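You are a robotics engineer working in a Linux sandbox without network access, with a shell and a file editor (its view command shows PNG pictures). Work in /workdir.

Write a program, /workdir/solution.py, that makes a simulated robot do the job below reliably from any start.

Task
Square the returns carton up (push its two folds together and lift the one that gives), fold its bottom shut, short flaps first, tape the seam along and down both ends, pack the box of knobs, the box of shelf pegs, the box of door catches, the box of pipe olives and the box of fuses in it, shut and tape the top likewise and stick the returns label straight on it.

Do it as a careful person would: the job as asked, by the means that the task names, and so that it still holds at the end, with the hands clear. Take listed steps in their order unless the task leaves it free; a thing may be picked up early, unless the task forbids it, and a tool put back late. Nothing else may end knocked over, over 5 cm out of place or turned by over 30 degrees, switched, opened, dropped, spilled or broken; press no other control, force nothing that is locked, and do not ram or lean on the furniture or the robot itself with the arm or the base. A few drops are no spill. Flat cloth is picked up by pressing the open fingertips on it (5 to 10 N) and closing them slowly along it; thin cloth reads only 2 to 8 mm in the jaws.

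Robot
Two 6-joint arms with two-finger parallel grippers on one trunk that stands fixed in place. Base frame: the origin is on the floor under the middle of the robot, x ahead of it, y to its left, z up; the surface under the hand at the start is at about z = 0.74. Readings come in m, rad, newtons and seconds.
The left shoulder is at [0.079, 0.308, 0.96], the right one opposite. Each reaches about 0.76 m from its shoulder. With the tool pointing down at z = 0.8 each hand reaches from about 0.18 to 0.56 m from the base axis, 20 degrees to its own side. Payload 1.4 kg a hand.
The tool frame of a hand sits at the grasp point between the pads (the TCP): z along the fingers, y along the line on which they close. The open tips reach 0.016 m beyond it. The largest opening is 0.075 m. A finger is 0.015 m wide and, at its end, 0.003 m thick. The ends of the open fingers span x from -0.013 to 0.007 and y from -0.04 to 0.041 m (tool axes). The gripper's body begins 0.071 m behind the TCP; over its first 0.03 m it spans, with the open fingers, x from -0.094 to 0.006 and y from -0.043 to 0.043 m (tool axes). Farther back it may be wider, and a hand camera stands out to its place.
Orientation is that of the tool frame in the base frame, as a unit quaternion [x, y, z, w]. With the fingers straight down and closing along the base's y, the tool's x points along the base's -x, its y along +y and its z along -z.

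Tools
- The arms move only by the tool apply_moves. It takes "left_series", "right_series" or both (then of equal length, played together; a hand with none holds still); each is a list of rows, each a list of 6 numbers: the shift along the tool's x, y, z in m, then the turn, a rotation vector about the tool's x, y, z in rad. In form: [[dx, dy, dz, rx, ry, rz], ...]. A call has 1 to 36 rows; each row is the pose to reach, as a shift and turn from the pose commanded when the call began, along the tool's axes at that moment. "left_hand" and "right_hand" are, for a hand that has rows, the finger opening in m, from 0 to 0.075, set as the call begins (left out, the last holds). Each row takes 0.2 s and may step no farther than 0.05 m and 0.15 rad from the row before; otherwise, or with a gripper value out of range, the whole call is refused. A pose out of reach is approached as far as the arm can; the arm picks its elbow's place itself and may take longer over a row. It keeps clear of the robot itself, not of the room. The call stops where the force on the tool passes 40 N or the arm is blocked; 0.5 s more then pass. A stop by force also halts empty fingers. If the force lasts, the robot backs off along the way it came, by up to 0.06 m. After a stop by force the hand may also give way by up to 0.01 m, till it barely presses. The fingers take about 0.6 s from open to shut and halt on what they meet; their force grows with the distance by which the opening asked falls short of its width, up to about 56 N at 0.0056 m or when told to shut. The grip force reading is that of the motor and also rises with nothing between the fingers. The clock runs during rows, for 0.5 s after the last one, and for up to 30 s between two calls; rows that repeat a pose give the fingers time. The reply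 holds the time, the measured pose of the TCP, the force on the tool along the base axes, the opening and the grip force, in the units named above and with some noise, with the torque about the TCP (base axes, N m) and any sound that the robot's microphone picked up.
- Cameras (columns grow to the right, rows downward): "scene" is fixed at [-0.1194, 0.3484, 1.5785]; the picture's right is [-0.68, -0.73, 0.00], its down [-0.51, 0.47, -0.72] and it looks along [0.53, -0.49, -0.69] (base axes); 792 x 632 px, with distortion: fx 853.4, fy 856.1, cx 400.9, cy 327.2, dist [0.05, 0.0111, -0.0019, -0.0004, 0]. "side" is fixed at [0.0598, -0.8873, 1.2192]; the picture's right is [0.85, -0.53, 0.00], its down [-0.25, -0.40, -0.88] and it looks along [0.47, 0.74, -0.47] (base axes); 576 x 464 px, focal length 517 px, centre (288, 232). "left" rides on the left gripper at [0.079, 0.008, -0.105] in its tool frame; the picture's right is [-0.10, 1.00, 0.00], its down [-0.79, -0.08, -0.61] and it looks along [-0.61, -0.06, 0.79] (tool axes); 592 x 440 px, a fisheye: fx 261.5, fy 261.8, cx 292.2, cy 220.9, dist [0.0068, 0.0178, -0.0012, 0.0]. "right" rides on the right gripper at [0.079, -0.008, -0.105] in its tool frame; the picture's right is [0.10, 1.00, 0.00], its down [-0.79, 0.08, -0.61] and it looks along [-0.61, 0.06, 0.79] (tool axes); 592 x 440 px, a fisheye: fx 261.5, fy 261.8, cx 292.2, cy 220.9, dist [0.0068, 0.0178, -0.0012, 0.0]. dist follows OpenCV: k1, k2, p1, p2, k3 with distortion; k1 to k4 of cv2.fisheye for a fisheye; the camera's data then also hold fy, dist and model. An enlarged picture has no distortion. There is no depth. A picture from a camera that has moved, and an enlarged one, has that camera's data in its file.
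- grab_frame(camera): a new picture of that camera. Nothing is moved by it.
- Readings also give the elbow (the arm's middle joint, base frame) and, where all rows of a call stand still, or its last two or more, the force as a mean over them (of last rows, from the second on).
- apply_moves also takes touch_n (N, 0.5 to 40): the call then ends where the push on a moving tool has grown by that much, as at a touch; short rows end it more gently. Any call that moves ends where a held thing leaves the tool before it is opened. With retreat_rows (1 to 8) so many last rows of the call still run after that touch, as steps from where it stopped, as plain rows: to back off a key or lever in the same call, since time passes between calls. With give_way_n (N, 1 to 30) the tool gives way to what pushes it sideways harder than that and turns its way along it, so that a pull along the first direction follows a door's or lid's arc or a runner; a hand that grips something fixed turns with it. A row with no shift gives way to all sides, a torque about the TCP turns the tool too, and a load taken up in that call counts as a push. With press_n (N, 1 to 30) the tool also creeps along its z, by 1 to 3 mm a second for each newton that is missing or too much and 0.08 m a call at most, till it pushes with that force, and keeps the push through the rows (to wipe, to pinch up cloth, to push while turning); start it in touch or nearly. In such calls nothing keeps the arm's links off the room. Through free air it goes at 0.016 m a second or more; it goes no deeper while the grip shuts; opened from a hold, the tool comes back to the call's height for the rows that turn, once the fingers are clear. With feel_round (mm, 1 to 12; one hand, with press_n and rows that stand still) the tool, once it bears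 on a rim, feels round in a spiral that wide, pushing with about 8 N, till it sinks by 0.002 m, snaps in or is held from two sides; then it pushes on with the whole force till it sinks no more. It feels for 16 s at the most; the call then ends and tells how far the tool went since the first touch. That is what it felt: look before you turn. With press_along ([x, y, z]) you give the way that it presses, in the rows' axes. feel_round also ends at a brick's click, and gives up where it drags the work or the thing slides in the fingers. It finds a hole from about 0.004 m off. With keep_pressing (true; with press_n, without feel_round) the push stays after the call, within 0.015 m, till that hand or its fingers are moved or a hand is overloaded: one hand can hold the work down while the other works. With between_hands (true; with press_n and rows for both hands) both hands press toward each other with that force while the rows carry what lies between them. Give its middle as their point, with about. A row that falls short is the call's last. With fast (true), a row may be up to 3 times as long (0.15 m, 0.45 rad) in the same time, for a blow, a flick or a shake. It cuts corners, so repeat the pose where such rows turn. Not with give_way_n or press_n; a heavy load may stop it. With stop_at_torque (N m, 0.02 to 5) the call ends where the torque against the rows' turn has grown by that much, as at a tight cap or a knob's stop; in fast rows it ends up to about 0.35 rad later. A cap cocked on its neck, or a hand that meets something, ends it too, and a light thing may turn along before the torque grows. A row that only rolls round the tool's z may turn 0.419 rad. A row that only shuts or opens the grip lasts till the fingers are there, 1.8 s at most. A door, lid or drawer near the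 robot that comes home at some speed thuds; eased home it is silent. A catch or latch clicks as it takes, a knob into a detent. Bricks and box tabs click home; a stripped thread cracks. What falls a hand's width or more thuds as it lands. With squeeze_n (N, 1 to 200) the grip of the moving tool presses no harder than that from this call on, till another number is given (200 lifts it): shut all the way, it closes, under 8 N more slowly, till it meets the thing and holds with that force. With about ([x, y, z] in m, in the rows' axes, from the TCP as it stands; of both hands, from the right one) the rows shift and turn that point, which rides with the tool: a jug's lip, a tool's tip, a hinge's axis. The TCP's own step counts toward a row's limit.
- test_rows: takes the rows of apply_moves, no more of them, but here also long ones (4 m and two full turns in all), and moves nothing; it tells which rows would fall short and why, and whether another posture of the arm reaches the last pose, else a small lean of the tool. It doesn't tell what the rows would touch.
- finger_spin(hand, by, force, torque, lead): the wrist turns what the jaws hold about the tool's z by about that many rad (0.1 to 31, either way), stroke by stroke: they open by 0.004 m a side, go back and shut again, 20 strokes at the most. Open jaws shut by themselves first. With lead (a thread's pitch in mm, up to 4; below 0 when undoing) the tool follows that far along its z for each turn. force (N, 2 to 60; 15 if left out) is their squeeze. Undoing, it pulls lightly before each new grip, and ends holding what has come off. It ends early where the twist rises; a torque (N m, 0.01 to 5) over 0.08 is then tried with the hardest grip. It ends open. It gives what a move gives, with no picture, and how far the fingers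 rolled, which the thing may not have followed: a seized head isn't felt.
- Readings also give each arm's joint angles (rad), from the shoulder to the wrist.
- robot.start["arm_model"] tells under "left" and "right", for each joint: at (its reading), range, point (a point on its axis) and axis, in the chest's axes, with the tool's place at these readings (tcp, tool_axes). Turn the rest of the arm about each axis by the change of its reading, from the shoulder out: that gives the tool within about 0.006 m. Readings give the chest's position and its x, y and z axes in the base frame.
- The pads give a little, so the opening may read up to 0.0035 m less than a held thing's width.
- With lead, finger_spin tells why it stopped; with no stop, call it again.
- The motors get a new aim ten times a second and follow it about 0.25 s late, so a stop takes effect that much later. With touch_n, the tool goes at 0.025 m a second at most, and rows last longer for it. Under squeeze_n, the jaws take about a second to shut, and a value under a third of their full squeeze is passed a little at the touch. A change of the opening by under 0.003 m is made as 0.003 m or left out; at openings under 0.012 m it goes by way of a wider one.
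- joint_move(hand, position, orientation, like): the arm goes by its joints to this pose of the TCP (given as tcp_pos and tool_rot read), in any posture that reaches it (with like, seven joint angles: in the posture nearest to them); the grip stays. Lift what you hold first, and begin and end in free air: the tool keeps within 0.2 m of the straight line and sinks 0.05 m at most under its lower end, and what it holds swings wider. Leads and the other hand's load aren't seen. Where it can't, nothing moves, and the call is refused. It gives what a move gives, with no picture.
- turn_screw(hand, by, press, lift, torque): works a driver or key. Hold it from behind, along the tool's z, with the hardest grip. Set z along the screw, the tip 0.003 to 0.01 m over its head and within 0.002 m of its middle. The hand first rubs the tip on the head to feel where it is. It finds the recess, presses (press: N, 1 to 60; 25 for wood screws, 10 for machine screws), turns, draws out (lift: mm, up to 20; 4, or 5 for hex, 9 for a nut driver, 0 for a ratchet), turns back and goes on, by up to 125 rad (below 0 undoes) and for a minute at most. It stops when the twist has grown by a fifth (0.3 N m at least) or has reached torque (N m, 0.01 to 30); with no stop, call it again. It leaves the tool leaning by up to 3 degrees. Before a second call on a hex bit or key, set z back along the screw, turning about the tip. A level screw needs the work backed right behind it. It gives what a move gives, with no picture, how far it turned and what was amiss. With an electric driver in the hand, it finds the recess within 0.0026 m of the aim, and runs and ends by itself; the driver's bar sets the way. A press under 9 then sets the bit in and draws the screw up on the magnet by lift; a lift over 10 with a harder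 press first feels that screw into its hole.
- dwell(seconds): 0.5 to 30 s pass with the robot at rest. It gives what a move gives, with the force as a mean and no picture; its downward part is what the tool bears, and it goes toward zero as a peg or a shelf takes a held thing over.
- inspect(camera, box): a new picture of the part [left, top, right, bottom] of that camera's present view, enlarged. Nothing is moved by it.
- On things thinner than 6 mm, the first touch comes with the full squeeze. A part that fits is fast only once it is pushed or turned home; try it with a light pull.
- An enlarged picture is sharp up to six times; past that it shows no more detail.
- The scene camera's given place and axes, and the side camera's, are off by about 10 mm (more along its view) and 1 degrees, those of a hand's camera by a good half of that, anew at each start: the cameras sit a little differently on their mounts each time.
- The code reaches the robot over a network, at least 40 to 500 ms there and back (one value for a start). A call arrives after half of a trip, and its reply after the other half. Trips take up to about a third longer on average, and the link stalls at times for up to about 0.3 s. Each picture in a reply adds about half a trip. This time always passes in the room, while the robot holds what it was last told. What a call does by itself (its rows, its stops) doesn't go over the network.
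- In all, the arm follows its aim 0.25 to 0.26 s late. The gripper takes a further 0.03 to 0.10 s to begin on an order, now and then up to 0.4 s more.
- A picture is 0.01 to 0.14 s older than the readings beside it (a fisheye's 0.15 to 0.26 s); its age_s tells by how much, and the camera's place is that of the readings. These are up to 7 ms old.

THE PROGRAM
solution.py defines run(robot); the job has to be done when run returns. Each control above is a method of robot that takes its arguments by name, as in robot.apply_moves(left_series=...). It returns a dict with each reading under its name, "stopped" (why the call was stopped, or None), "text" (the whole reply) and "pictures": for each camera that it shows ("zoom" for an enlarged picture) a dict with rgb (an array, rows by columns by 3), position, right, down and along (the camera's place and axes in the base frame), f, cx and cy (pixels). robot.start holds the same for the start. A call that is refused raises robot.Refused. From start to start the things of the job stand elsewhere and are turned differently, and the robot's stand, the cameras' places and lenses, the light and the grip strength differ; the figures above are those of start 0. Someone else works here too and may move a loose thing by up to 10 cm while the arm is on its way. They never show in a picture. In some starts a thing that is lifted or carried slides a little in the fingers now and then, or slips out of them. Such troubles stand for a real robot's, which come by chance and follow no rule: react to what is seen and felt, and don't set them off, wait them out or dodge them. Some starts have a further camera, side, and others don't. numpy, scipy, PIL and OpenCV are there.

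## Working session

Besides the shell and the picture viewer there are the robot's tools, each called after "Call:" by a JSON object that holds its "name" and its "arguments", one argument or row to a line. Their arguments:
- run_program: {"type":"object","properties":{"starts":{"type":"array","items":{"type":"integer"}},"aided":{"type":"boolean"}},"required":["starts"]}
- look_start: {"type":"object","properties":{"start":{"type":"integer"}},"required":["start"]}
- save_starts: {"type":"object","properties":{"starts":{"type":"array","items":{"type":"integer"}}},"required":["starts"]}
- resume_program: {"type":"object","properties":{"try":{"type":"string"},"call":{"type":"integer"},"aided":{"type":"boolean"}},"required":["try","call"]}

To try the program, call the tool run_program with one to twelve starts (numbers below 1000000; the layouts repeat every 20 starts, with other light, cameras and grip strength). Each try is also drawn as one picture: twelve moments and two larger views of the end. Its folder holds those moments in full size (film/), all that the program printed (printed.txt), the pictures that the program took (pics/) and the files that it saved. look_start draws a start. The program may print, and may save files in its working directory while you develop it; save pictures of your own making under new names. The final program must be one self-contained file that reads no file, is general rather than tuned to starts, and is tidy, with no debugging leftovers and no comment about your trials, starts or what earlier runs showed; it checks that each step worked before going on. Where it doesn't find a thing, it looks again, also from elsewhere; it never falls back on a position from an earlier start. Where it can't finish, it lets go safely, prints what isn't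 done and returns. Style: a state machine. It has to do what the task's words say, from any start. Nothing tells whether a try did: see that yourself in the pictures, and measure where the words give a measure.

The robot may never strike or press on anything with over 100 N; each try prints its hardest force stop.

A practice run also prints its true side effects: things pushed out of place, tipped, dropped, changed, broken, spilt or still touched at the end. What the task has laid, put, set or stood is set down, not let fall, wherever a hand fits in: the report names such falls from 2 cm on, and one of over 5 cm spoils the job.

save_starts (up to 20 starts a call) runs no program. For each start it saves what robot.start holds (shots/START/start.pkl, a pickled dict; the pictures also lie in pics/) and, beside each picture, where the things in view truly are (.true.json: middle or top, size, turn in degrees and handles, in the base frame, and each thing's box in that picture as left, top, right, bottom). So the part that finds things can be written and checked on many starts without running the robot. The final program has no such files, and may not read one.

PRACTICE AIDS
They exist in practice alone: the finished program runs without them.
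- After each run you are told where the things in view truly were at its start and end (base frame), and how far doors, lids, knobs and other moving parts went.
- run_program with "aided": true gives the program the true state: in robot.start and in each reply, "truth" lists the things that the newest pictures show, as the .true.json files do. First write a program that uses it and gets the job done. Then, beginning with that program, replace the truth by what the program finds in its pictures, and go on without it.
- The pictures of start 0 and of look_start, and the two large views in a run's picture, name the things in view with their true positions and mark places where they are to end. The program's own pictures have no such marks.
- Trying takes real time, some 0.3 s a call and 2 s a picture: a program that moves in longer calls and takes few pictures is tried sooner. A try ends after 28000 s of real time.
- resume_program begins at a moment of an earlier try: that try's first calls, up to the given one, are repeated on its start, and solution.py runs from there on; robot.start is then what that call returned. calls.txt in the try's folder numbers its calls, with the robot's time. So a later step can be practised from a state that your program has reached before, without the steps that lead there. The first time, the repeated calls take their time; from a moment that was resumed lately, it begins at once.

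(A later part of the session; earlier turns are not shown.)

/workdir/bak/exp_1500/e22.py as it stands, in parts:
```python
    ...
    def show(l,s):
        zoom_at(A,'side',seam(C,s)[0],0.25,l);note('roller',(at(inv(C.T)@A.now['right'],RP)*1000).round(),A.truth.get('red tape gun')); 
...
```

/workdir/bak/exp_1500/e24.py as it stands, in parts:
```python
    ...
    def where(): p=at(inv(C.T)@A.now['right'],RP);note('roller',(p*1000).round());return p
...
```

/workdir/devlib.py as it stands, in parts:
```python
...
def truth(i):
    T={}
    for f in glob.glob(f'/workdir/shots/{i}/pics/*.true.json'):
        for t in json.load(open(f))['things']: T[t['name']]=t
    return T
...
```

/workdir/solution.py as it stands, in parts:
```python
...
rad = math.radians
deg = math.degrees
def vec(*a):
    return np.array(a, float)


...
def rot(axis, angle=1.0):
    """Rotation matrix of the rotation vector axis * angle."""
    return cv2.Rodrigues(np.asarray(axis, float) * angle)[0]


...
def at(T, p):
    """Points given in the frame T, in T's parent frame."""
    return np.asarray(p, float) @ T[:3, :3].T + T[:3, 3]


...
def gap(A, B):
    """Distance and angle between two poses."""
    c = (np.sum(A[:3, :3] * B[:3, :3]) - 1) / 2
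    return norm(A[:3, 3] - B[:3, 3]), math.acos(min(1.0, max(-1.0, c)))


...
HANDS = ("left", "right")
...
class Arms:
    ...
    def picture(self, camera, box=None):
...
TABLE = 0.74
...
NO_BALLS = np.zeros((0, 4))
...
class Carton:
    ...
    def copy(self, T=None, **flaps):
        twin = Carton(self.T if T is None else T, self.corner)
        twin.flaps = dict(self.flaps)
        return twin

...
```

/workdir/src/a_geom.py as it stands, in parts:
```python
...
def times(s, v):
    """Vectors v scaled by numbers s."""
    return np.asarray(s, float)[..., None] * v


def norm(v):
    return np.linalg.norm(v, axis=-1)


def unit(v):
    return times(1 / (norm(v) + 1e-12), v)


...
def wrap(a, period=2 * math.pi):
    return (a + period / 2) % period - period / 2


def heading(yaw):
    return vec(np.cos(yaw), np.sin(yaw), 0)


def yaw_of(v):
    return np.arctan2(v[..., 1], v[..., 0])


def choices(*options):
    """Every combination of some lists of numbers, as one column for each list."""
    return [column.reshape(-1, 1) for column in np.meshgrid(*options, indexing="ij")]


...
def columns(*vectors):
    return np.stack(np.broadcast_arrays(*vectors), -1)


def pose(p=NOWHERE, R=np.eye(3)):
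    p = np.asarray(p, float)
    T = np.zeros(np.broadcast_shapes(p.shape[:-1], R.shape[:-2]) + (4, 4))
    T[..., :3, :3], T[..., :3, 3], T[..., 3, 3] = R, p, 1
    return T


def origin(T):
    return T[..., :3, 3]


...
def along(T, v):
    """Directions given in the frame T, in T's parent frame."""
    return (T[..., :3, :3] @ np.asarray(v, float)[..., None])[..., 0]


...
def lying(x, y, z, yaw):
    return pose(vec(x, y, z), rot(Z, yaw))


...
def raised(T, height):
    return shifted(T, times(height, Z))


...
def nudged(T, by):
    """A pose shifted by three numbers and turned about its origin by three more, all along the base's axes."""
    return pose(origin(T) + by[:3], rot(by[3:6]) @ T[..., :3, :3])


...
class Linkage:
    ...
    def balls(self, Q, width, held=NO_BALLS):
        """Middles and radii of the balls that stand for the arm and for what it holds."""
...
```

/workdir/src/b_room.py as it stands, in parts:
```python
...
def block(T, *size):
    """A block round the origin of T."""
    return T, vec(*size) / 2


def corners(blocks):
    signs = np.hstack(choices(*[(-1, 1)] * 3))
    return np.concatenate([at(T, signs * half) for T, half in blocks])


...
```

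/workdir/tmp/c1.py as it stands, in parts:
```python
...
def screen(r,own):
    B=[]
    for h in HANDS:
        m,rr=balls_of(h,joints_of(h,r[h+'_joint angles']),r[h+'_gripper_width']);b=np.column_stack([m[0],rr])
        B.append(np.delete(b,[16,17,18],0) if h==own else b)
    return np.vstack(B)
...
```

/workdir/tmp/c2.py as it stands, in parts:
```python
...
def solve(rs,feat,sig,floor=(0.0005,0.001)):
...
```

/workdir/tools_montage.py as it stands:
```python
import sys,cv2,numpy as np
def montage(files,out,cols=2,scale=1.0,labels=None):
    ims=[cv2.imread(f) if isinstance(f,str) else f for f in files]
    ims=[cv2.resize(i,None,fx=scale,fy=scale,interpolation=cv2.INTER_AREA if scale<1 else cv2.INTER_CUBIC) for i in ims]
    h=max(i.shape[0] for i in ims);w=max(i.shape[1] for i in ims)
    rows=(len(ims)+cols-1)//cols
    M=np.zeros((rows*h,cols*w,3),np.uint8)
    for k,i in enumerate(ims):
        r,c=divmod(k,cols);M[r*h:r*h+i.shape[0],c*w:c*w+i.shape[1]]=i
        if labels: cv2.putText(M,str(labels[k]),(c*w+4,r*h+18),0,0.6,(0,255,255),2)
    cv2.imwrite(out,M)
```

```bash
cd /workdir && cat > src/d_things.py <<'E'


# ----------------------------------------------------------------------------
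# The things of the job. Colours are ranges of brightness, hue (degrees) and strength; see class View.
# ----------------------------------------------------------------------------
class Colour:
    def __init__(self, bright, hue, strength):
        self.bright, self.hue, self.strength = bright, hue, strength

    def __call__(self, tones):
        """How well some tones fit, from 0 to 1."""
        def within(value, low, high, soft):
            return np.clip(np.minimum(value - low, high - value) / soft + 0.5, 0, 1)

        bright, red, yellow = np.moveaxis(tones, -1, 0)
        half = (self.hue[1] - self.hue[0]) / 2
        hue = wrap(deg(np.arctan2(yellow, red)) - self.hue[0] - half, 360)
        return (within(bright, *self.bright, 0.3) * within(hue, -half - 4, half + 4, 8)
                * within(np.hypot(red, yellow), *self.strength, 0.1))


class Thing:
    """Something of one colour that is made of blocks. The parts named in round are drums along their z."""
    round = ()

    def __init__(self, T, size, colour):
        self.T, self.size, self.colour = T, np.asarray(size), colour

    def placed(self, T):
        thing = object.__new__(type(self))
        thing.__dict__.update(self.__dict__, T=T)
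        return thing

    def moved(self, by):
        return self.placed(nudged(self.T, by))

    def blocks(self):
        return [block(self.T, *self.size)]

    def seamless(self):
        """For each block, those of its faces (-x, +x, -y, +y, -z, +z) whose edges don't show."""
        return np.zeros((len(self.blocks()), 6), bool)

    def likeness(self, inner, outer, part):
        """How much the tones on the two sides of a step in a picture look like those at the thing's edge."""
        return self.colour(inner) * (1 - self.colour(outer))


# The tape gun's frame: origin in the roller's middle, x from the handle to the roller, y toward the roll,
# z up when it lies on its side plate.
GUN_HEIGHT, ROLLER, HANDLE_Y = 0.029, 0.012, 0.0335
GUN_WEIGHT, GUN_MIDDLE, HANDLE_MIDDLE = 4.0, vec(-0.14, 0.045, 0), vec(-0.235, HANDLE_Y, 0)
HUB = vec(-0.106, 0.059, 0)
GUN_BALLS = np.array([(0, 0, z, 0.013) for z in (-0.016, 0.016)] + [(-0.035, 0.015, 0, 0.026)]
                     + [(*(HUB + 0.027 * heading(a)), 0.031) for a in np.arange(6) * math.pi / 3]
                     + [(x, HANDLE_Y, 0, 0.018) for x in (-0.18, -0.215, -0.25, -0.282)])
RED = Colour((3.2, 5.4), (10, 42), (0.65, 3))
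TAPE = Colour((3.4, 5.4), (48, 75), (0.85, 3))


class Gun(Thing):
    round = (1, 2)

    def __init__(self, T):
        super().__init__(T, (0.31, 0.125, 0.058), RED)

    def blocks(self):
        return [block(self.T @ pose(HANDLE_MIDDLE), 0.12, 0.02, 0.03),
                block(self.T @ pose(HUB), 0.072, 0.072, 0.052), block(self.T @ pose(HUB), 0.108, 0.108, 0.048)]

    def bounds(self):
        return [block(self.T @ pose((-0.075, 0.048, 0.002)), 0.18, 0.13, 0.062), self.blocks()[0]]

    def likeness(self, inner, outer, part):
        return np.where(part == 2, TAPE(inner) * (1 - TAPE(outer)), RED(inner) * (1 - RED(outer)))


# The carton's frame: origin in the middle between its walls, x along the long walls, z along the tube.
# Sides 0 to 3 face +x, +y, -x and -y. Ends are 1 (toward +z) and -1. A flap's angle is 0 when it
# stands straight and a right angle when it is shut.
LENGTH, WIDTH, BOARD = 0.24, 0.17, 0.0036
HINGE = (0.047, 0.0505)
FLAP, SLIT = 0.0862, 0.003
SHORT, LONG = (0, 2), (1, 3)
SHUT, FLAT = math.pi / 2, rad(2)
LID = HINGE[1] + BOARD / 2
CARTON_WEIGHT = 1.1
KRAFT = Colour((3.0, 5.5), (52, 78), (0.3, 0.95))


class Carton(Thing):
    def __init__(self, T, corner=SHUT, flaps=None):
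        super().__init__(T, (LENGTH, WIDTH, 2 * LID), KRAFT)
        self.corner = corner
        self.flaps = flaps or {(end, side): 0.0 for end in (1, -1) for side in range(4)}

    def folded(self, sides, angle):
        return Carton(self.T, self.corner, {**self.flaps, **{(1, side): angle for side in sides}})

    def moved(self, by):
        """The carton shifted and turned by six numbers, then sheared by one and its flaps folded by eight."""
        flaps = {key: angle + more for (key, angle), more in zip(self.flaps.items(), by[7:])}
        return Carton(nudged(self.T, by), self.corner + by[6], flaps)

    def upended(self):
        """The same carton, counted from its other end."""
        flaps = {(end, side): self.flaps[-end, -side % 4] for end, side in self.flaps}
        return Carton(self.T @ np.diag([1.0, -1, -1, 1]), math.pi - self.corner, flaps)

    def wall(self, side):
        """A wall's pose: origin in its middle, x along it, y inward, z along the tube."""
        c, s = math.cos(self.corner), math.sin(self.corner)
        ax, ay, mx, my = ((c, s, LENGTH, 0), (-1, 0, c * WIDTH, s * WIDTH))[side % 2]
        k = 1 if side < 2 else -1
        return self.T @ [[k * ax, -k * ay, 0, k * (mx + ay * BOARD) / 2], [k * ay, k * ax, 0, k * (my - ax * BOARD) / 2],
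                         [0, 0, 1, 0], [0, 0, 0, 1]]

    def hinge(self, side, end=1):
        return self.wall(side) @ [[end, 0, 0, 0], [0, 1, 0, 0], [0, 0, end, end * HINGE[side % 2]], [0, 0, 0, 1]]

    def flap(self, side, angle):
        """A flap's pose: origin in the middle of its hinge, x along that, y out of its inner face, z to its edge."""
        return self.hinge(side) @ pose(R=rot(-X, angle))

    def blocks(self):
        """Each side's wall and its two flaps."""
        out = []
        for side in range(4):
            span = (WIDTH, LENGTH)[side % 2]
            out.append((self.wall(side), np.array([span / 2, BOARD / 2, HINGE[side % 2]])))
            for end in (1, -1):
                c, s = math.cos(self.flaps[end, side]), math.sin(self.flaps[end, side])
                T = self.hinge(side, end) @ [[1, 0, 0, 0], [0, c, s, s * FLAP / 2], [0, -s, c, c * FLAP / 2], [0, 0, 0, 1]]
                out.append((T, np.array([span / 2 - SLIT, BOARD / 2, FLAP / 2])))
        return out

    def seamless(self):
        out = np.zeros((12, 6), bool)
        out[::3, 4:] = True
        for side in range(4):
            bend = self.corner if side % 2 == 0 else math.pi - self.corner
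            out[3 * side, :2] = bend < 0.4, math.pi - bend < 0.4
            for i, end in ((1, 1), (2, -1)):
                out[3 * side + i, 4] = abs(self.flaps[end, side]) < 0.4
        return out

    def likeness(self, inner, outer, part):
        return 0.1 + 0.9 * KRAFT(inner)

    def grounded(self):
        """The carton raised or lowered till it rests on the table."""
        return self.placed(raised(self.T, TABLE - corners(self.blocks())[:, 2].min()))


def flat_carton(x, y, yaw):
    return Carton(lying(x, y, 0, yaw) @ pose(R=rot(X, SHUT)), FLAT).grounded()


BOXES = {"knobs": ((0.085, 0.045, 0.036), Colour((3, 5.4), (-105, -40), (0.25, 3))),
         "shelf pegs": ((0.07, 0.045, 0.03), Colour((3, 5.4), (120, 200), (0.3, 3))),
         "door catches": ((0.09, 0.04, 0.034), Colour((3.4, 5.4), (42, 62), (1.05, 3))),
         "pipe olives": ((0.06, 0.042, 0.032), Colour((3, 5.4), (205, 250), (0.45, 3))),
         "fuses": ((0.065, 0.04, 0.028), Colour((3.4, 5.4), (70, 92), (1.05, 3)))}
WHITE = Colour((4.6, 6), (-200, 200), (-1, 0.27))
LABEL_SIZE, LABEL_HEIGHT = (0.114, 0.076, 0.0004), 0.815
E
cat > src/e_sight.py <<'E'


# ----------------------------------------------------------------------------
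# Pictures, and the outlines of things in them.
# ----------------------------------------------------------------------------
TONES = np.array([[1 / 3, 0.707, 0.408], [1 / 3, -0.707, 0.408], [1 / 3, 0, -0.816]], np.float32) @ np.array(
    [[1, 0, 0], [0, 1.414, 0], [0, 0, 1.225]], np.float32)
EDGES = [(a, b, sa, sb) for a, b in ((0, 1), (1, 2), (0, 2)) for sa in (-1, 1) for sb in (-1, 1)]


class View:
    """A picture and its camera. Its tones are brightness, redness and yellowness, as logarithms; the last two
    give a colour's hue and strength."""

    def __init__(self, picture, camera):
        self.camera = camera
        R = np.column_stack([picture[key] for key in ("right", "down", "along")])
        self.T = self.given = pose(picture["position"], Rotation.from_matrix(R).as_matrix())
        self.f = vec(picture["f"], picture.get("fy", picture["f"]))
        self.centre = vec(picture["cx"], picture["cy"])
        self.fisheye = picture.get("model") == "fisheye"
        self.dist = np.array(picture.get("dist", np.zeros(5)), float)
        self.size = vec(*picture["rgb"].shape[1::-1])
        self.tone = np.log(cv2.GaussianBlur(picture["rgb"].astype(np.float32), (0, 0), 0.7) + 8) @ TONES
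        self.screen = NO_BALLS
        self.rgb = picture["rgb"]  # DEV

    def project(self, P):
        x, y, z = np.moveaxis((P - origin(self.T)) @ self.T[:3, :3], -1, 0)
        k = self.dist
        if self.fisheye:
            r = np.hypot(x, y) + 1e-12
            t = np.arctan2(r, z)
            s = t * (1 + t * t * (k[0] + t * t * (k[1] + t * t * (k[2] + t * t * k[3])))) / r
            a, b = x * s, y * s
        else:
            a, b = x / np.maximum(z, 1e-3), y / np.maximum(z, 1e-3)
            r2 = np.minimum(a * a + b * b, 1.5)
            s = 1 + r2 * (k[0] + r2 * (k[1] + r2 * k[4]))
            a, b = a * s + 2 * k[2] * a * b + k[3] * (r2 + 2 * a * a), b * s + k[2] * (r2 + 2 * b * b) + 2 * k[3] * a * b
        return np.stack([a, b], -1) * self.f + self.centre

    def inside(self, uv, margin=3):
        ok = (uv > margin).all(-1) & (uv < self.size - 1 - margin).all(-1)
        if self.fisheye:
            ok &= norm(uv - self.centre) < self.size[0] / 2 - 8 - margin
        return ok

    def read(self, uv):
        """The tones at some places."""
        flat = np.ascontiguousarray(uv.reshape(-1, 2), np.float32)
        rows = np.resize(flat, (len(flat) // 1000 + 1, 1000, 2))
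        out = cv2.remap(self.tone, rows, None, cv2.INTER_LINEAR, borderMode=cv2.BORDER_REPLICATE)
        return out.reshape(-1, 3)[:len(flat)].reshape(*uv.shape[:-1], 3)

    def hidden(self, P, blocks=(), slack=0.003):
        """Which points lie behind the robot or behind one of some blocks."""
        eye = origin(self.T)
        far = norm(P - eye)
        rays = (P - eye) / far[:, None]
        to = self.screen[:, :3] - eye
        ahead = rays @ to.T
        out = ((ahead > 0) & (ahead < far[:, None]) & (dot(to, to) - ahead ** 2 < self.screen[:, 3] ** 2)).any(1)
        for T, half in blocks:
            start, way = (eye - origin(T)) @ T[:3, :3], rays @ T[:3, :3] + 1e-12
            a, b = (-half - start) / way, (half - start) / way
            enter, leave = np.minimum(a, b).max(1), np.maximum(a, b).min(1)
            out |= (enter + 2e-4 < leave) & (enter > 0) & (enter < far - slack)
        return out

    def sample(self, P, blocks=()):
        """The tones at some points, and which of those are in sight."""
        uv = self.project(P)
        return self.read(uv), self.inside(uv) & ~self.hidden(P.reshape(-1, 3), blocks).reshape(P.shape[:-1])

    def ridges(self, reach):
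        """For eight directions, how much more of an edge lies within some pixels of each place than is usual there."""
        smooth = cv2.GaussianBlur(self.tone, (0, 0), 1.0)
        gx, gy = (cv2.Sobel(smooth, cv2.CV_32F, k, 1 - k) / 8 for k in (1, 0))
        xx, xy, yy = (cv2.GaussianBlur(dot(a, b), (0, 0), 1.5) for a, b in ((gx, gx), (gx, gy), (gy, gy)))
        out = []
        for angle in np.arange(8) * math.pi / 4:
            across = np.maximum(0, (xx - yy) * math.cos(angle) + 2 * xy * math.sin(angle) - 0.6 * (xx + yy))
            near = cv2.dilate(across / (0.4 * (xx + yy) + 1e-4), np.ones((2 * reach + 1,) * 2))
            out.append(near - cv2.blur(near, (8 * reach + 1,) * 2))
        return np.array(out)


def rim(half, eye, step):
    """Points of a drum's rim on the end that faces an eye, with the ways along the rim and into the drum."""
    out = heading(np.linspace(0, 2 * math.pi, max(12, int(6.3 * half[0] / step)), endpoint=False))
    return out * half[0] + Z * half[2] * np.sign(eye[2]), np.cross(Z, out), -out


def contour(half, eye, step, seamless):
    """Points of a block's outline as an eye sees it, with the ways along the outline and into the block."""
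    found = []
    for a, b, sa, sb in EDGES:
        c = 3 - a - b
        n = int(2 * half[c] / step + 0.3)
        if (sa * eye[a] > half[a]) != (sb * eye[b] > half[b]) and half[c] > 0.004 \
                and not seamless[2 * a + (sa > 0)] and not seamless[2 * b + (sb > 0)]:
            edge = np.zeros((3, n, 3))
            edge[0, :, a], edge[0, :, b], edge[1, :, c] = sa * half[a], sb * half[b], 1
            edge[2] = -edge[0] / math.hypot(half[a], half[b])
            edge[0, :, c] = ((np.arange(n) + 0.5) * 2 / max(n, 1) - 1) * half[c]
            found.append(edge)
    return np.concatenate(found + [np.zeros((3, 0, 3))], 1)


class Outline:
    """Points on the edges of a thing that a camera sees, with the normals that point off the thing."""

    def __init__(self, view, thing, others=(), spacing=9):
        blocks, seamless, found = thing.blocks(), thing.seamless(), []
        for i, (T, half) in enumerate(blocks):
            eye = (origin(view.T) - origin(T)) @ T[:3, :3]
            step = min(max(0.004, spacing * norm(eye) / min(view.f[0], 1000)), half.max() / 3)
            found.append(rim(half, eye, step) if i in thing.round else contour(half, eye, step, seamless[i]))
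        part = np.concatenate([np.full(len(edges[0]), i) for i, edges in enumerate(found)])
        local, ahead, inward = (np.concatenate(v) for v in zip(*found))
        T = np.array([T for T, _ in blocks])[part]
        P = at(T, local)
        uv = view.project(P)
        normal = unit(view.project(P + 1e-3 * along(T, ahead)) - uv)[:, ::-1] * (1, -1)
        normal = times(-np.sign(dot(view.project(P + 1e-3 * along(T, inward)) - uv, normal) + 1e-12), normal)
        solid = [b for i, b in enumerate(blocks) if i not in thing.round]
        keep = view.inside(uv) & ~view.hidden(P, [*solid, *others])
        self.view, self.thing = view, thing
        self.part, self.local, self.P, self.uv, self.normal = (v[keep] for v in (part, local, P, uv, normal))
        self.scale = view.f[0] / norm(self.P - origin(view.T))
        self.blur = np.hypot(0.6, 0.0008 * self.scale)

    def slopes(self, changes):
        """How many pixels each point moves off the thing as the camera is nudged, and as the thing's parts change."""
        g = columns(*(dot(self.view.project(self.P + 1e-5 * e) - self.uv, self.normal) / 1e-5 for e in (X, Y, Z)))
        camera = -np.hstack([g, np.cross(self.P - origin(self.view.T), g)])
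        return camera, dot(at(changes[:, self.part], self.local), g).T

    def steps(self, reach):
        """For each point, the likeliest steps in the picture across its edge: how far off they lie and their weights."""
        pitch = np.maximum(0.7, 0.0005 * self.scale)
        n = int(np.clip(np.max(reach / pitch, initial=0), 6, 90)) + 6
        across = np.arange(-n, n + 1) * pitch[:, None]
        line = self.uv[:, None] + across[..., None] * self.normal[:, None]
        tangent = self.normal[:, ::-1] * (1, -1) * pitch[:, None]
        tones = np.mean([self.view.read(line + k * tangent[:, None]) for k in (-5, -2.5, 0, 2.5, 5)], 0)
        slope = norm(ndimage.gaussian_filter1d(tones, 1.1, axis=1, order=1) * (1, 1.5, 1.5))
        low, mid, high = slope[:, 5:-7], slope[:, 6:-6], slope[:, 7:-5]
        place = across[:, 6:-6] + pitch[:, None] * np.clip((high - low) / (2 * (2 * mid - low - high) + 1e-9), -0.5, 0.5)
        beside = ndimage.uniform_filter1d(tones, 3, axis=1)
        weight = (mid > low) & (mid >= high) & self.view.inside(line[:, 6:-6])
        weight = weight * mid ** 2 / (mid ** 2 + 0.014 ** 2)
        weight = weight * self.thing.likeness(beside[:, 2:-10], beside[:, 10:-2], self.part[:, None])
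        best = np.argsort(-weight, axis=1)[:, :6]
        return np.take_along_axis(place, best, 1), np.take_along_axis(weight, best, 1)

    def met(self, slack=1.0):
        """How well each point lies on a step in the picture."""
        place, weight = self.steps(3 * slack * self.blur)
        return (weight * np.exp(-0.5 * (place / (1.3 * slack * self.blur[:, None])) ** 2)).max(1)


def evidence(met):
    """How much some points of an outline speak for it (above zero) or against it."""
    return float(np.log((met + 0.1) / 0.35).sum())


def consensus(J, place, weight, blur, mean, cov, starts):
    """The change that brings most points of an outline onto steps in the pictures, from several first guesses.
    Also gives what the pictures tell of that change, as an information matrix."""
    values, vectors = np.linalg.eigh(cov)
    root = (vectors * np.sqrt(np.maximum(values, 0)))[:, values > 1e-12]
    A, base = J @ root, J @ mean
    n = root.shape[1]
    z = np.random.default_rng(0).normal(size=(starts, n)) * np.linspace(0.3, 1.5, starts)[:, None]
    z[0] = np.linalg.lstsq(root, -mean, rcond=None)[0]
    spread = norm(A) * (0.5 if starts > 1 else 0)
    pairs = (A[:, :, None] * A[:, None, :]).reshape(len(A), n * n)
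    for width in (1, 0.7, 0.5, 0.35, 0.25, 0.17, 0.1, 0.05, 0, 0, 0, 0):
        sigma = np.hypot(1.3 * blur, width * spread)
        off = (place - (z @ A.T + base)[..., None]) / sigma[:, None]
        met = weight * np.exp(-0.5 * np.minimum(off * off, 50))
        share = met / (met.sum(2, keepdims=True) + 0.08)
        trust = 0.25 * share.sum(2) / sigma ** 2
        aim = dot(share, place) / (share.sum(2) + 1e-9) - base
        z = np.linalg.solve((trust @ pairs).reshape(-1, n, n) + np.eye(n), ((trust * aim) @ A)[..., None])[..., 0]
        if width == 0.17 and starts > 24:
            z = z[np.argsort(0.5 * dot(z, z) - 0.25 * np.log(1 + met.max(2) / 0.08).sum(1))[:starts // 2]]
    k = int(np.argmax(0.25 * np.log(1 + met.max(2) / 0.08).sum(1) - 0.5 * dot(z, z)))
    return mean + root @ z[k], (J.T * trust[k]) @ J


class Fit:
    """A thing fitted to its outlines in some views. The covariance is that of six nudges for each view's camera
    and then of the thing's own changes."""

    def __init__(self, views, thing, cov, others=(), starts=(40, 8, 1), first=None):
        cameras, n = [view.T for view in views], 6 * len(views)
        self.change = np.zeros(len(cov)) if first is None else np.concatenate([np.zeros(n), first])
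        for count, share in zip(starts + (0,), (1, 0.4, 0.1, 0)[-len(starts) - 1:]):
            self.thing = thing.moved(self.change[n:])
            for i, view in enumerate(views):
                view.T = nudged(cameras[i], self.change[6 * i:])
            outlines = [Outline(view, self.thing, others) for view in views]
            if not count:
                break
            parts = np.array([[T for T, _ in thing.moved(self.change[n:] + 1e-5 * e).blocks()]
                              for e in np.eye(len(cov) - n + 1, len(cov) - n)])
            rows = []
            for i, outline in enumerate(outlines):
                J = np.zeros((len(outline.uv), len(cov)))
                J[:, 6 * i:6 * i + 6], J[:, n:] = outline.slopes((parts[:-1] - parts[-1]) / 1e-5)
                rows.append((J, *outline.steps(3 * share * np.sqrt(dot(J @ cov, J))), outline.blur))
            step, self.information = consensus(*map(np.concatenate, zip(*rows)), -self.change, cov, count)
            self.change = self.change + step
        self.met = [outline.met() for outline in outlines]
        self.part = np.concatenate([outline.part for outline in outlines])
        self.count = len(self.part)
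        self.share = float((np.concatenate(self.met) > 0.3).sum() / max(self.count, 1))
        self.evidence = evidence(np.concatenate(self.met))
        self.cameras = [view.T for view in views]  # DEV
        for view, T in zip(views, cameras):
            view.T = T


def search(views, thing, reach, turns, count=5):
    """The likeliest few places for a thing within some reach of where it is, turned about the vertical."""
    line = np.arange(-reach, reach + 1e-6, 0.01)
    shifts = np.hstack([*choices(line, line), np.zeros((len(line) ** 2, 1))])
    score = np.zeros((len(turns), len(shifts)))
    for view in views:
        ridges = view.ridges(int(np.clip(0.008 * view.f[0] / norm(origin(view.T) - origin(thing.T)), 3, 12)))
        screen, view.screen = view.screen, NO_BALLS
        for k, turn in enumerate(turns):
            outline = Outline(view, thing.placed(nudged(thing.T, vec(0, 0, 0, 0, 0, turn))), spacing=24)
            uv = view.project(outline.P + shifts[:, None])
            way = np.round(yaw_of(outline.normal) * 8 / math.pi).astype(int) % 8
            u, v = np.moveaxis(np.clip(uv, 0, view.size - 1).astype(int), -1, 0)
            score[k] += (ridges[way, v, u] * view.inside(uv)).sum(1)
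        view.screen = screen
    cube = score.reshape(len(turns), len(line), len(line))
    peaks = np.flatnonzero(cube == ndimage.maximum_filter(cube, 3))
    best = zip(*np.unravel_index(peaks[np.argsort(-score.flat[peaks])[:count]], score.shape))
    return [thing.placed(nudged(thing.T, np.append(shifts[i], (0, 0, turns[k])))) for k, i in best]
E
cat > tmp/v0.py <<'E'
import sys;sys.path.insert(0,'/workdir')
import devlib as D, pickle, glob, time
exec(''.join(open(f).read() for f in sorted(glob.glob('/workdir/src/[a-y]_*.py'))))
np.set_printoptions(suppress=True,linewidth=200,precision=3)
def recs(f):
    out=[];f=open(f,'rb')
    while True:
        try: out.append(pickle.load(f))
        except EOFError: return out
def flat(t):
    R=rot(Z,rad(t['yaw']))@rot(X,rad(90));a=rad(2)
    return Carton(pose(vec(*t['centre'][:2],0.7436)+R@heading(a)*0.085,R),a)
def draw(v,things,T=None,im=None):
    im=v.rgb.copy() if im is None else im;T0=v.T
    if T is not None: v.T=T
    for C in things:
        O=Outline(v,C,spacing=5);m=O.met()
        for p,k in zip(O.uv,m): cv2.circle(im,tuple((p*16).astype(int)),14,(0,255,0) if k>0.3 else (255,0,255),-1,cv2.LINE_AA,4)
    v.T=T0
    return im
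def sheet(ims,cols,f='a',w=None):
    h=max(i.shape[0] for i in ims);ww=max(i.shape[1] for i in ims)
    ims=[np.pad(i,((0,h-i.shape[0]),(0,ww-i.shape[1]),(0,0))) for i in ims];ims+=[0*ims[0]]*(-len(ims)%cols)
    im=np.vstack([np.hstack(ims[i:i+cols]) for i in range(0,len(ims),cols)])
    s=min(1,(w or 1600)/im.shape[1],1150/im.shape[0])
    cv2.imwrite(f'/workdir/tmp/{f}.png',cv2.resize(im,None,fx=s,fy=s,interpolation=cv2.INTER_AREA)[:,:,::-1])
def start_views(s):
    out={}
    for cam,p in s['pictures'].items():
        v=View(p,cam);B=[]
        for h in HANDS:
            m,r=Arm(h,s).balls();b=np.column_stack([m,r]);B.append(np.delete(b,CAMERA,0) if h==cam else b)
        v.screen=np.vstack(B);out[cam]=v
    return out
E
cat > tmp/v1.py <<'E'
from v0 import *
ims=[];S={}
for i in range(20):
    s=D.start(i);T=D.truth(i);V=start_views(s);C=flat(T['returns carton'])
    v=V['scene'];t=time.time()
    c=search([v],flat_carton(0.45,-0.28,rad(-90)),0.22,rad(np.arange(-42,43,3.5)));t1=time.time()
    cov=np.diag(np.concatenate([np.full(6,1e-4),[0.008,0.008,0.004,0.01,0.01,0.03,0.002],np.full(8,0.01)])**2)
    F=[Fit([v],k,cov,starts=(8,1)) for k in c];f=max(F,key=lambda f:f.evidence)
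    print(i,[round(k.evidence) for k in F],f.count,round(f.share,2),((origin(f.thing.T)-origin(C.T))*1000).round(),deg(gap(f.thing.T,C.T)[1]).round(1),round(t1-t,1),round(time.time()-t1,1))
    for cam in V:
        v=V[cam];k=0.01 if cam in('scene','side') else 0.04
        f=Fit([v],C,np.diag(np.concatenate([[0.012]*3,[k]*3,np.full(15,1e-5)])**2),starts=(80,10,1))
        if f.count<40 or f.share<0.6: continue
        v.T=f.cameras[0];rng=np.random.default_rng(0)
        def add(n,P):
            tn,ok=v.sample(P)
            if ok.sum()>20: S.setdefault(n,[]).append((i,cam,tn[ok]))
        add('kraft',at(C.T,rng.uniform(-1,1,(300,3))*(0.19,0,0.12)+(0,0.006,0)))
        for n,(size,col) in BOXES.items():
            if 'box of '+n in T: b=T['box of '+n];add(n,at(lying(*b['centre'],rad(b['yaw'])),rng.uniform(-.5,.5,(400,3))*size))
        if 'returns label' in T: b=T['returns label'];add('label',at(lying(*b['centre'],rad(b['yaw'])),rng.uniform(-.45,.45,(400,3))*b['size']))
pickle.dump(S,open('/workdir/tmp/tones.pkl','wb'))
im=np.full((900,900,3),255,np.uint8)
for k in range(-2,3): im[450-200*k]=200;im[:,450+200*k]=200
for n,c in (('kraft',(90,50,0)),('knobs',(160,60,200)),('shelf pegs',(0,170,0)),('door catches',(255,120,0)),('pipe olives',(0,100,255)),('fuses',(200,200,0)),('label',(0,0,0)))[::-1]:
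    t=np.vstack([x[2] for x in S[n]]);im[np.clip(450-t[:,2]*200,0,899).astype(int),np.clip(450+t[:,1]*200,0,899).astype(int)]=c
    m=[]
    for _,_,t in S[n]:
        st=np.hypot(t[:,1],t[:,2]);t=t if n=='kraft' else t[t[:,0]>np.percentile(t[:,0],60)] if n=='label' else t[BOXES[n][1](t)>0.01]
        if len(t)>10: q=np.median(t,0);m.append([q[0],deg(np.arctan2(q[2],q[1])),np.hypot(q[1],q[2])])
    print(n,len(S[n]),len(m),np.percentile(m,[0,10,50,90,100],axis=0).T.round(2).tolist())
sheet([im],1)
E
cd tmp && python3 v1.py
```

```text
0 [131, 135, -66, 1, -3] 162 0.95 [23. 12.  6.] 0.6 0.5 0.1
1 [87, 145, -84, -104, -97] 156 0.98 [-13.  -2. -12.] 0.9 0.5 0.1
2 [130, 30, -127, -5, -7] 150 0.98 [-3. -5. -9.] 1.1 0.5 0.1
3 [160, -7, -17, -28, 24] 171 0.96 [ -7. -10.  -7.] 0.8 0.5 0.1
4 [85, 18, -41, -62, -35] 133 0.84 [14. 21.  1.] 0.6 0.4 0.1
5 [153, 42, 8, -35, -2] 150 1.0 [ 5. -6. -1.] 0.3 0.5 0.1
6 [72, -11, -82, 0, -96] 108 0.89 [ 31. -22.   7.] 1.3 0.4 0.1
7 [79, 9, -13, -15, -82] 111 0.93 [-6. 20. -6.] 0.4 0.4 0.1
8 [133, -16, 2, -36, -58] 171 0.92 [-38.   1.   8.] 0.7 0.5 0.1
9 [130, 56, 20, -18, -67] 153 0.94 [30. -8. -0.] 0.2 0.4 0.1
10 [76, -8, -39, -23, -25] 103 0.92 [-28.  24.   0.] 0.3 0.4 0.1
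11 [160, 18, -12, -61, -55] 163 0.98 [ -7. -14.   8.] 0.6 0.4 0.1
12 [119, -21, -82, -46, -11] 154 0.92 [ 6. -7.  2.] 1.8 0.4 0.1
13 [106, 7, -33, -22, -64] 125 0.95 [12. -7.  2.] 1.5 0.4 0.1
14 [137, 27, 13, -47, -76] 149 0.98 [-10.  26.  -8.] 0.6 0.4 0.1
15 [124, 42, -74, -67, 44] 179 0.85 [ -4. -14.  -5.] 0.9 0.5 0.1
16 [168, -57, -65, -14, -3] 179 0.99 [-3. 15. -9.] 0.7 0.5 0.1
17 [158, 11, -7, -8, 44] 166 0.99 [ 9.  7. -8.] 0.6 0.5 0.1
18 [149, 20, -88, -90, -72] 163 0.98 [10. 12.  6.] 0.7 0.5 0.1
19 [166, -22, -18, 39, -52] 179 0.99 [ 12.  -1. -11.] 1.3 0.5 0.1
label 73 73 [[3.81, 4.26, 5.32, 5.44, 5.5], [-137.67, -2.75, 53.18, 73.25, 136.3], [0.01, 0.02, 0.06, 0.12, 0.16]]
fuses 72 60 [[3.98, 4.15, 4.37, 4.63, 4.97], [74.22, 76.19, 78.05, 79.32, 81.59], [1.03, 1.12, 1.25, 1.45, 1.56]]
pipe olives 74 71 [[3.69, 4.0, 4.3, 4.6, 4.79], [-127.17, -124.66, -121.37, -118.05, -116.92], [0.47, 0.51, 0.6, 0.75, 0.84]]
door catches 71 70 [[3.84, 3.95, 4.14, 4.6, 4.84], [54.95, 57.01, 58.76, 60.12, 62.4], [1.07, 1.15, 1.24, 1.38, 1.47]]
shelf pegs 74 72 [[3.85, 3.97, 4.31, 4.49, 4.72], [123.57, 136.22, 150.13, 160.42, 168.59], [0.3, 0.35, 0.42, 0.51, 0.58]]
knobs 75 68 [[3.96, 4.08, 4.39, 4.64, 4.87], [-58.72, -48.91, -42.08, -34.68, -33.03], [0.31, 0.35, 0.42, 0.48, 0.52]]
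kraft 76 76 [[4.48, 4.56, 4.64, 4.77, 4.92], [57.86, 59.86, 61.58, 64.09, 65.46], [0.4, 0.44, 0.49, 0.56, 0.62]]
```

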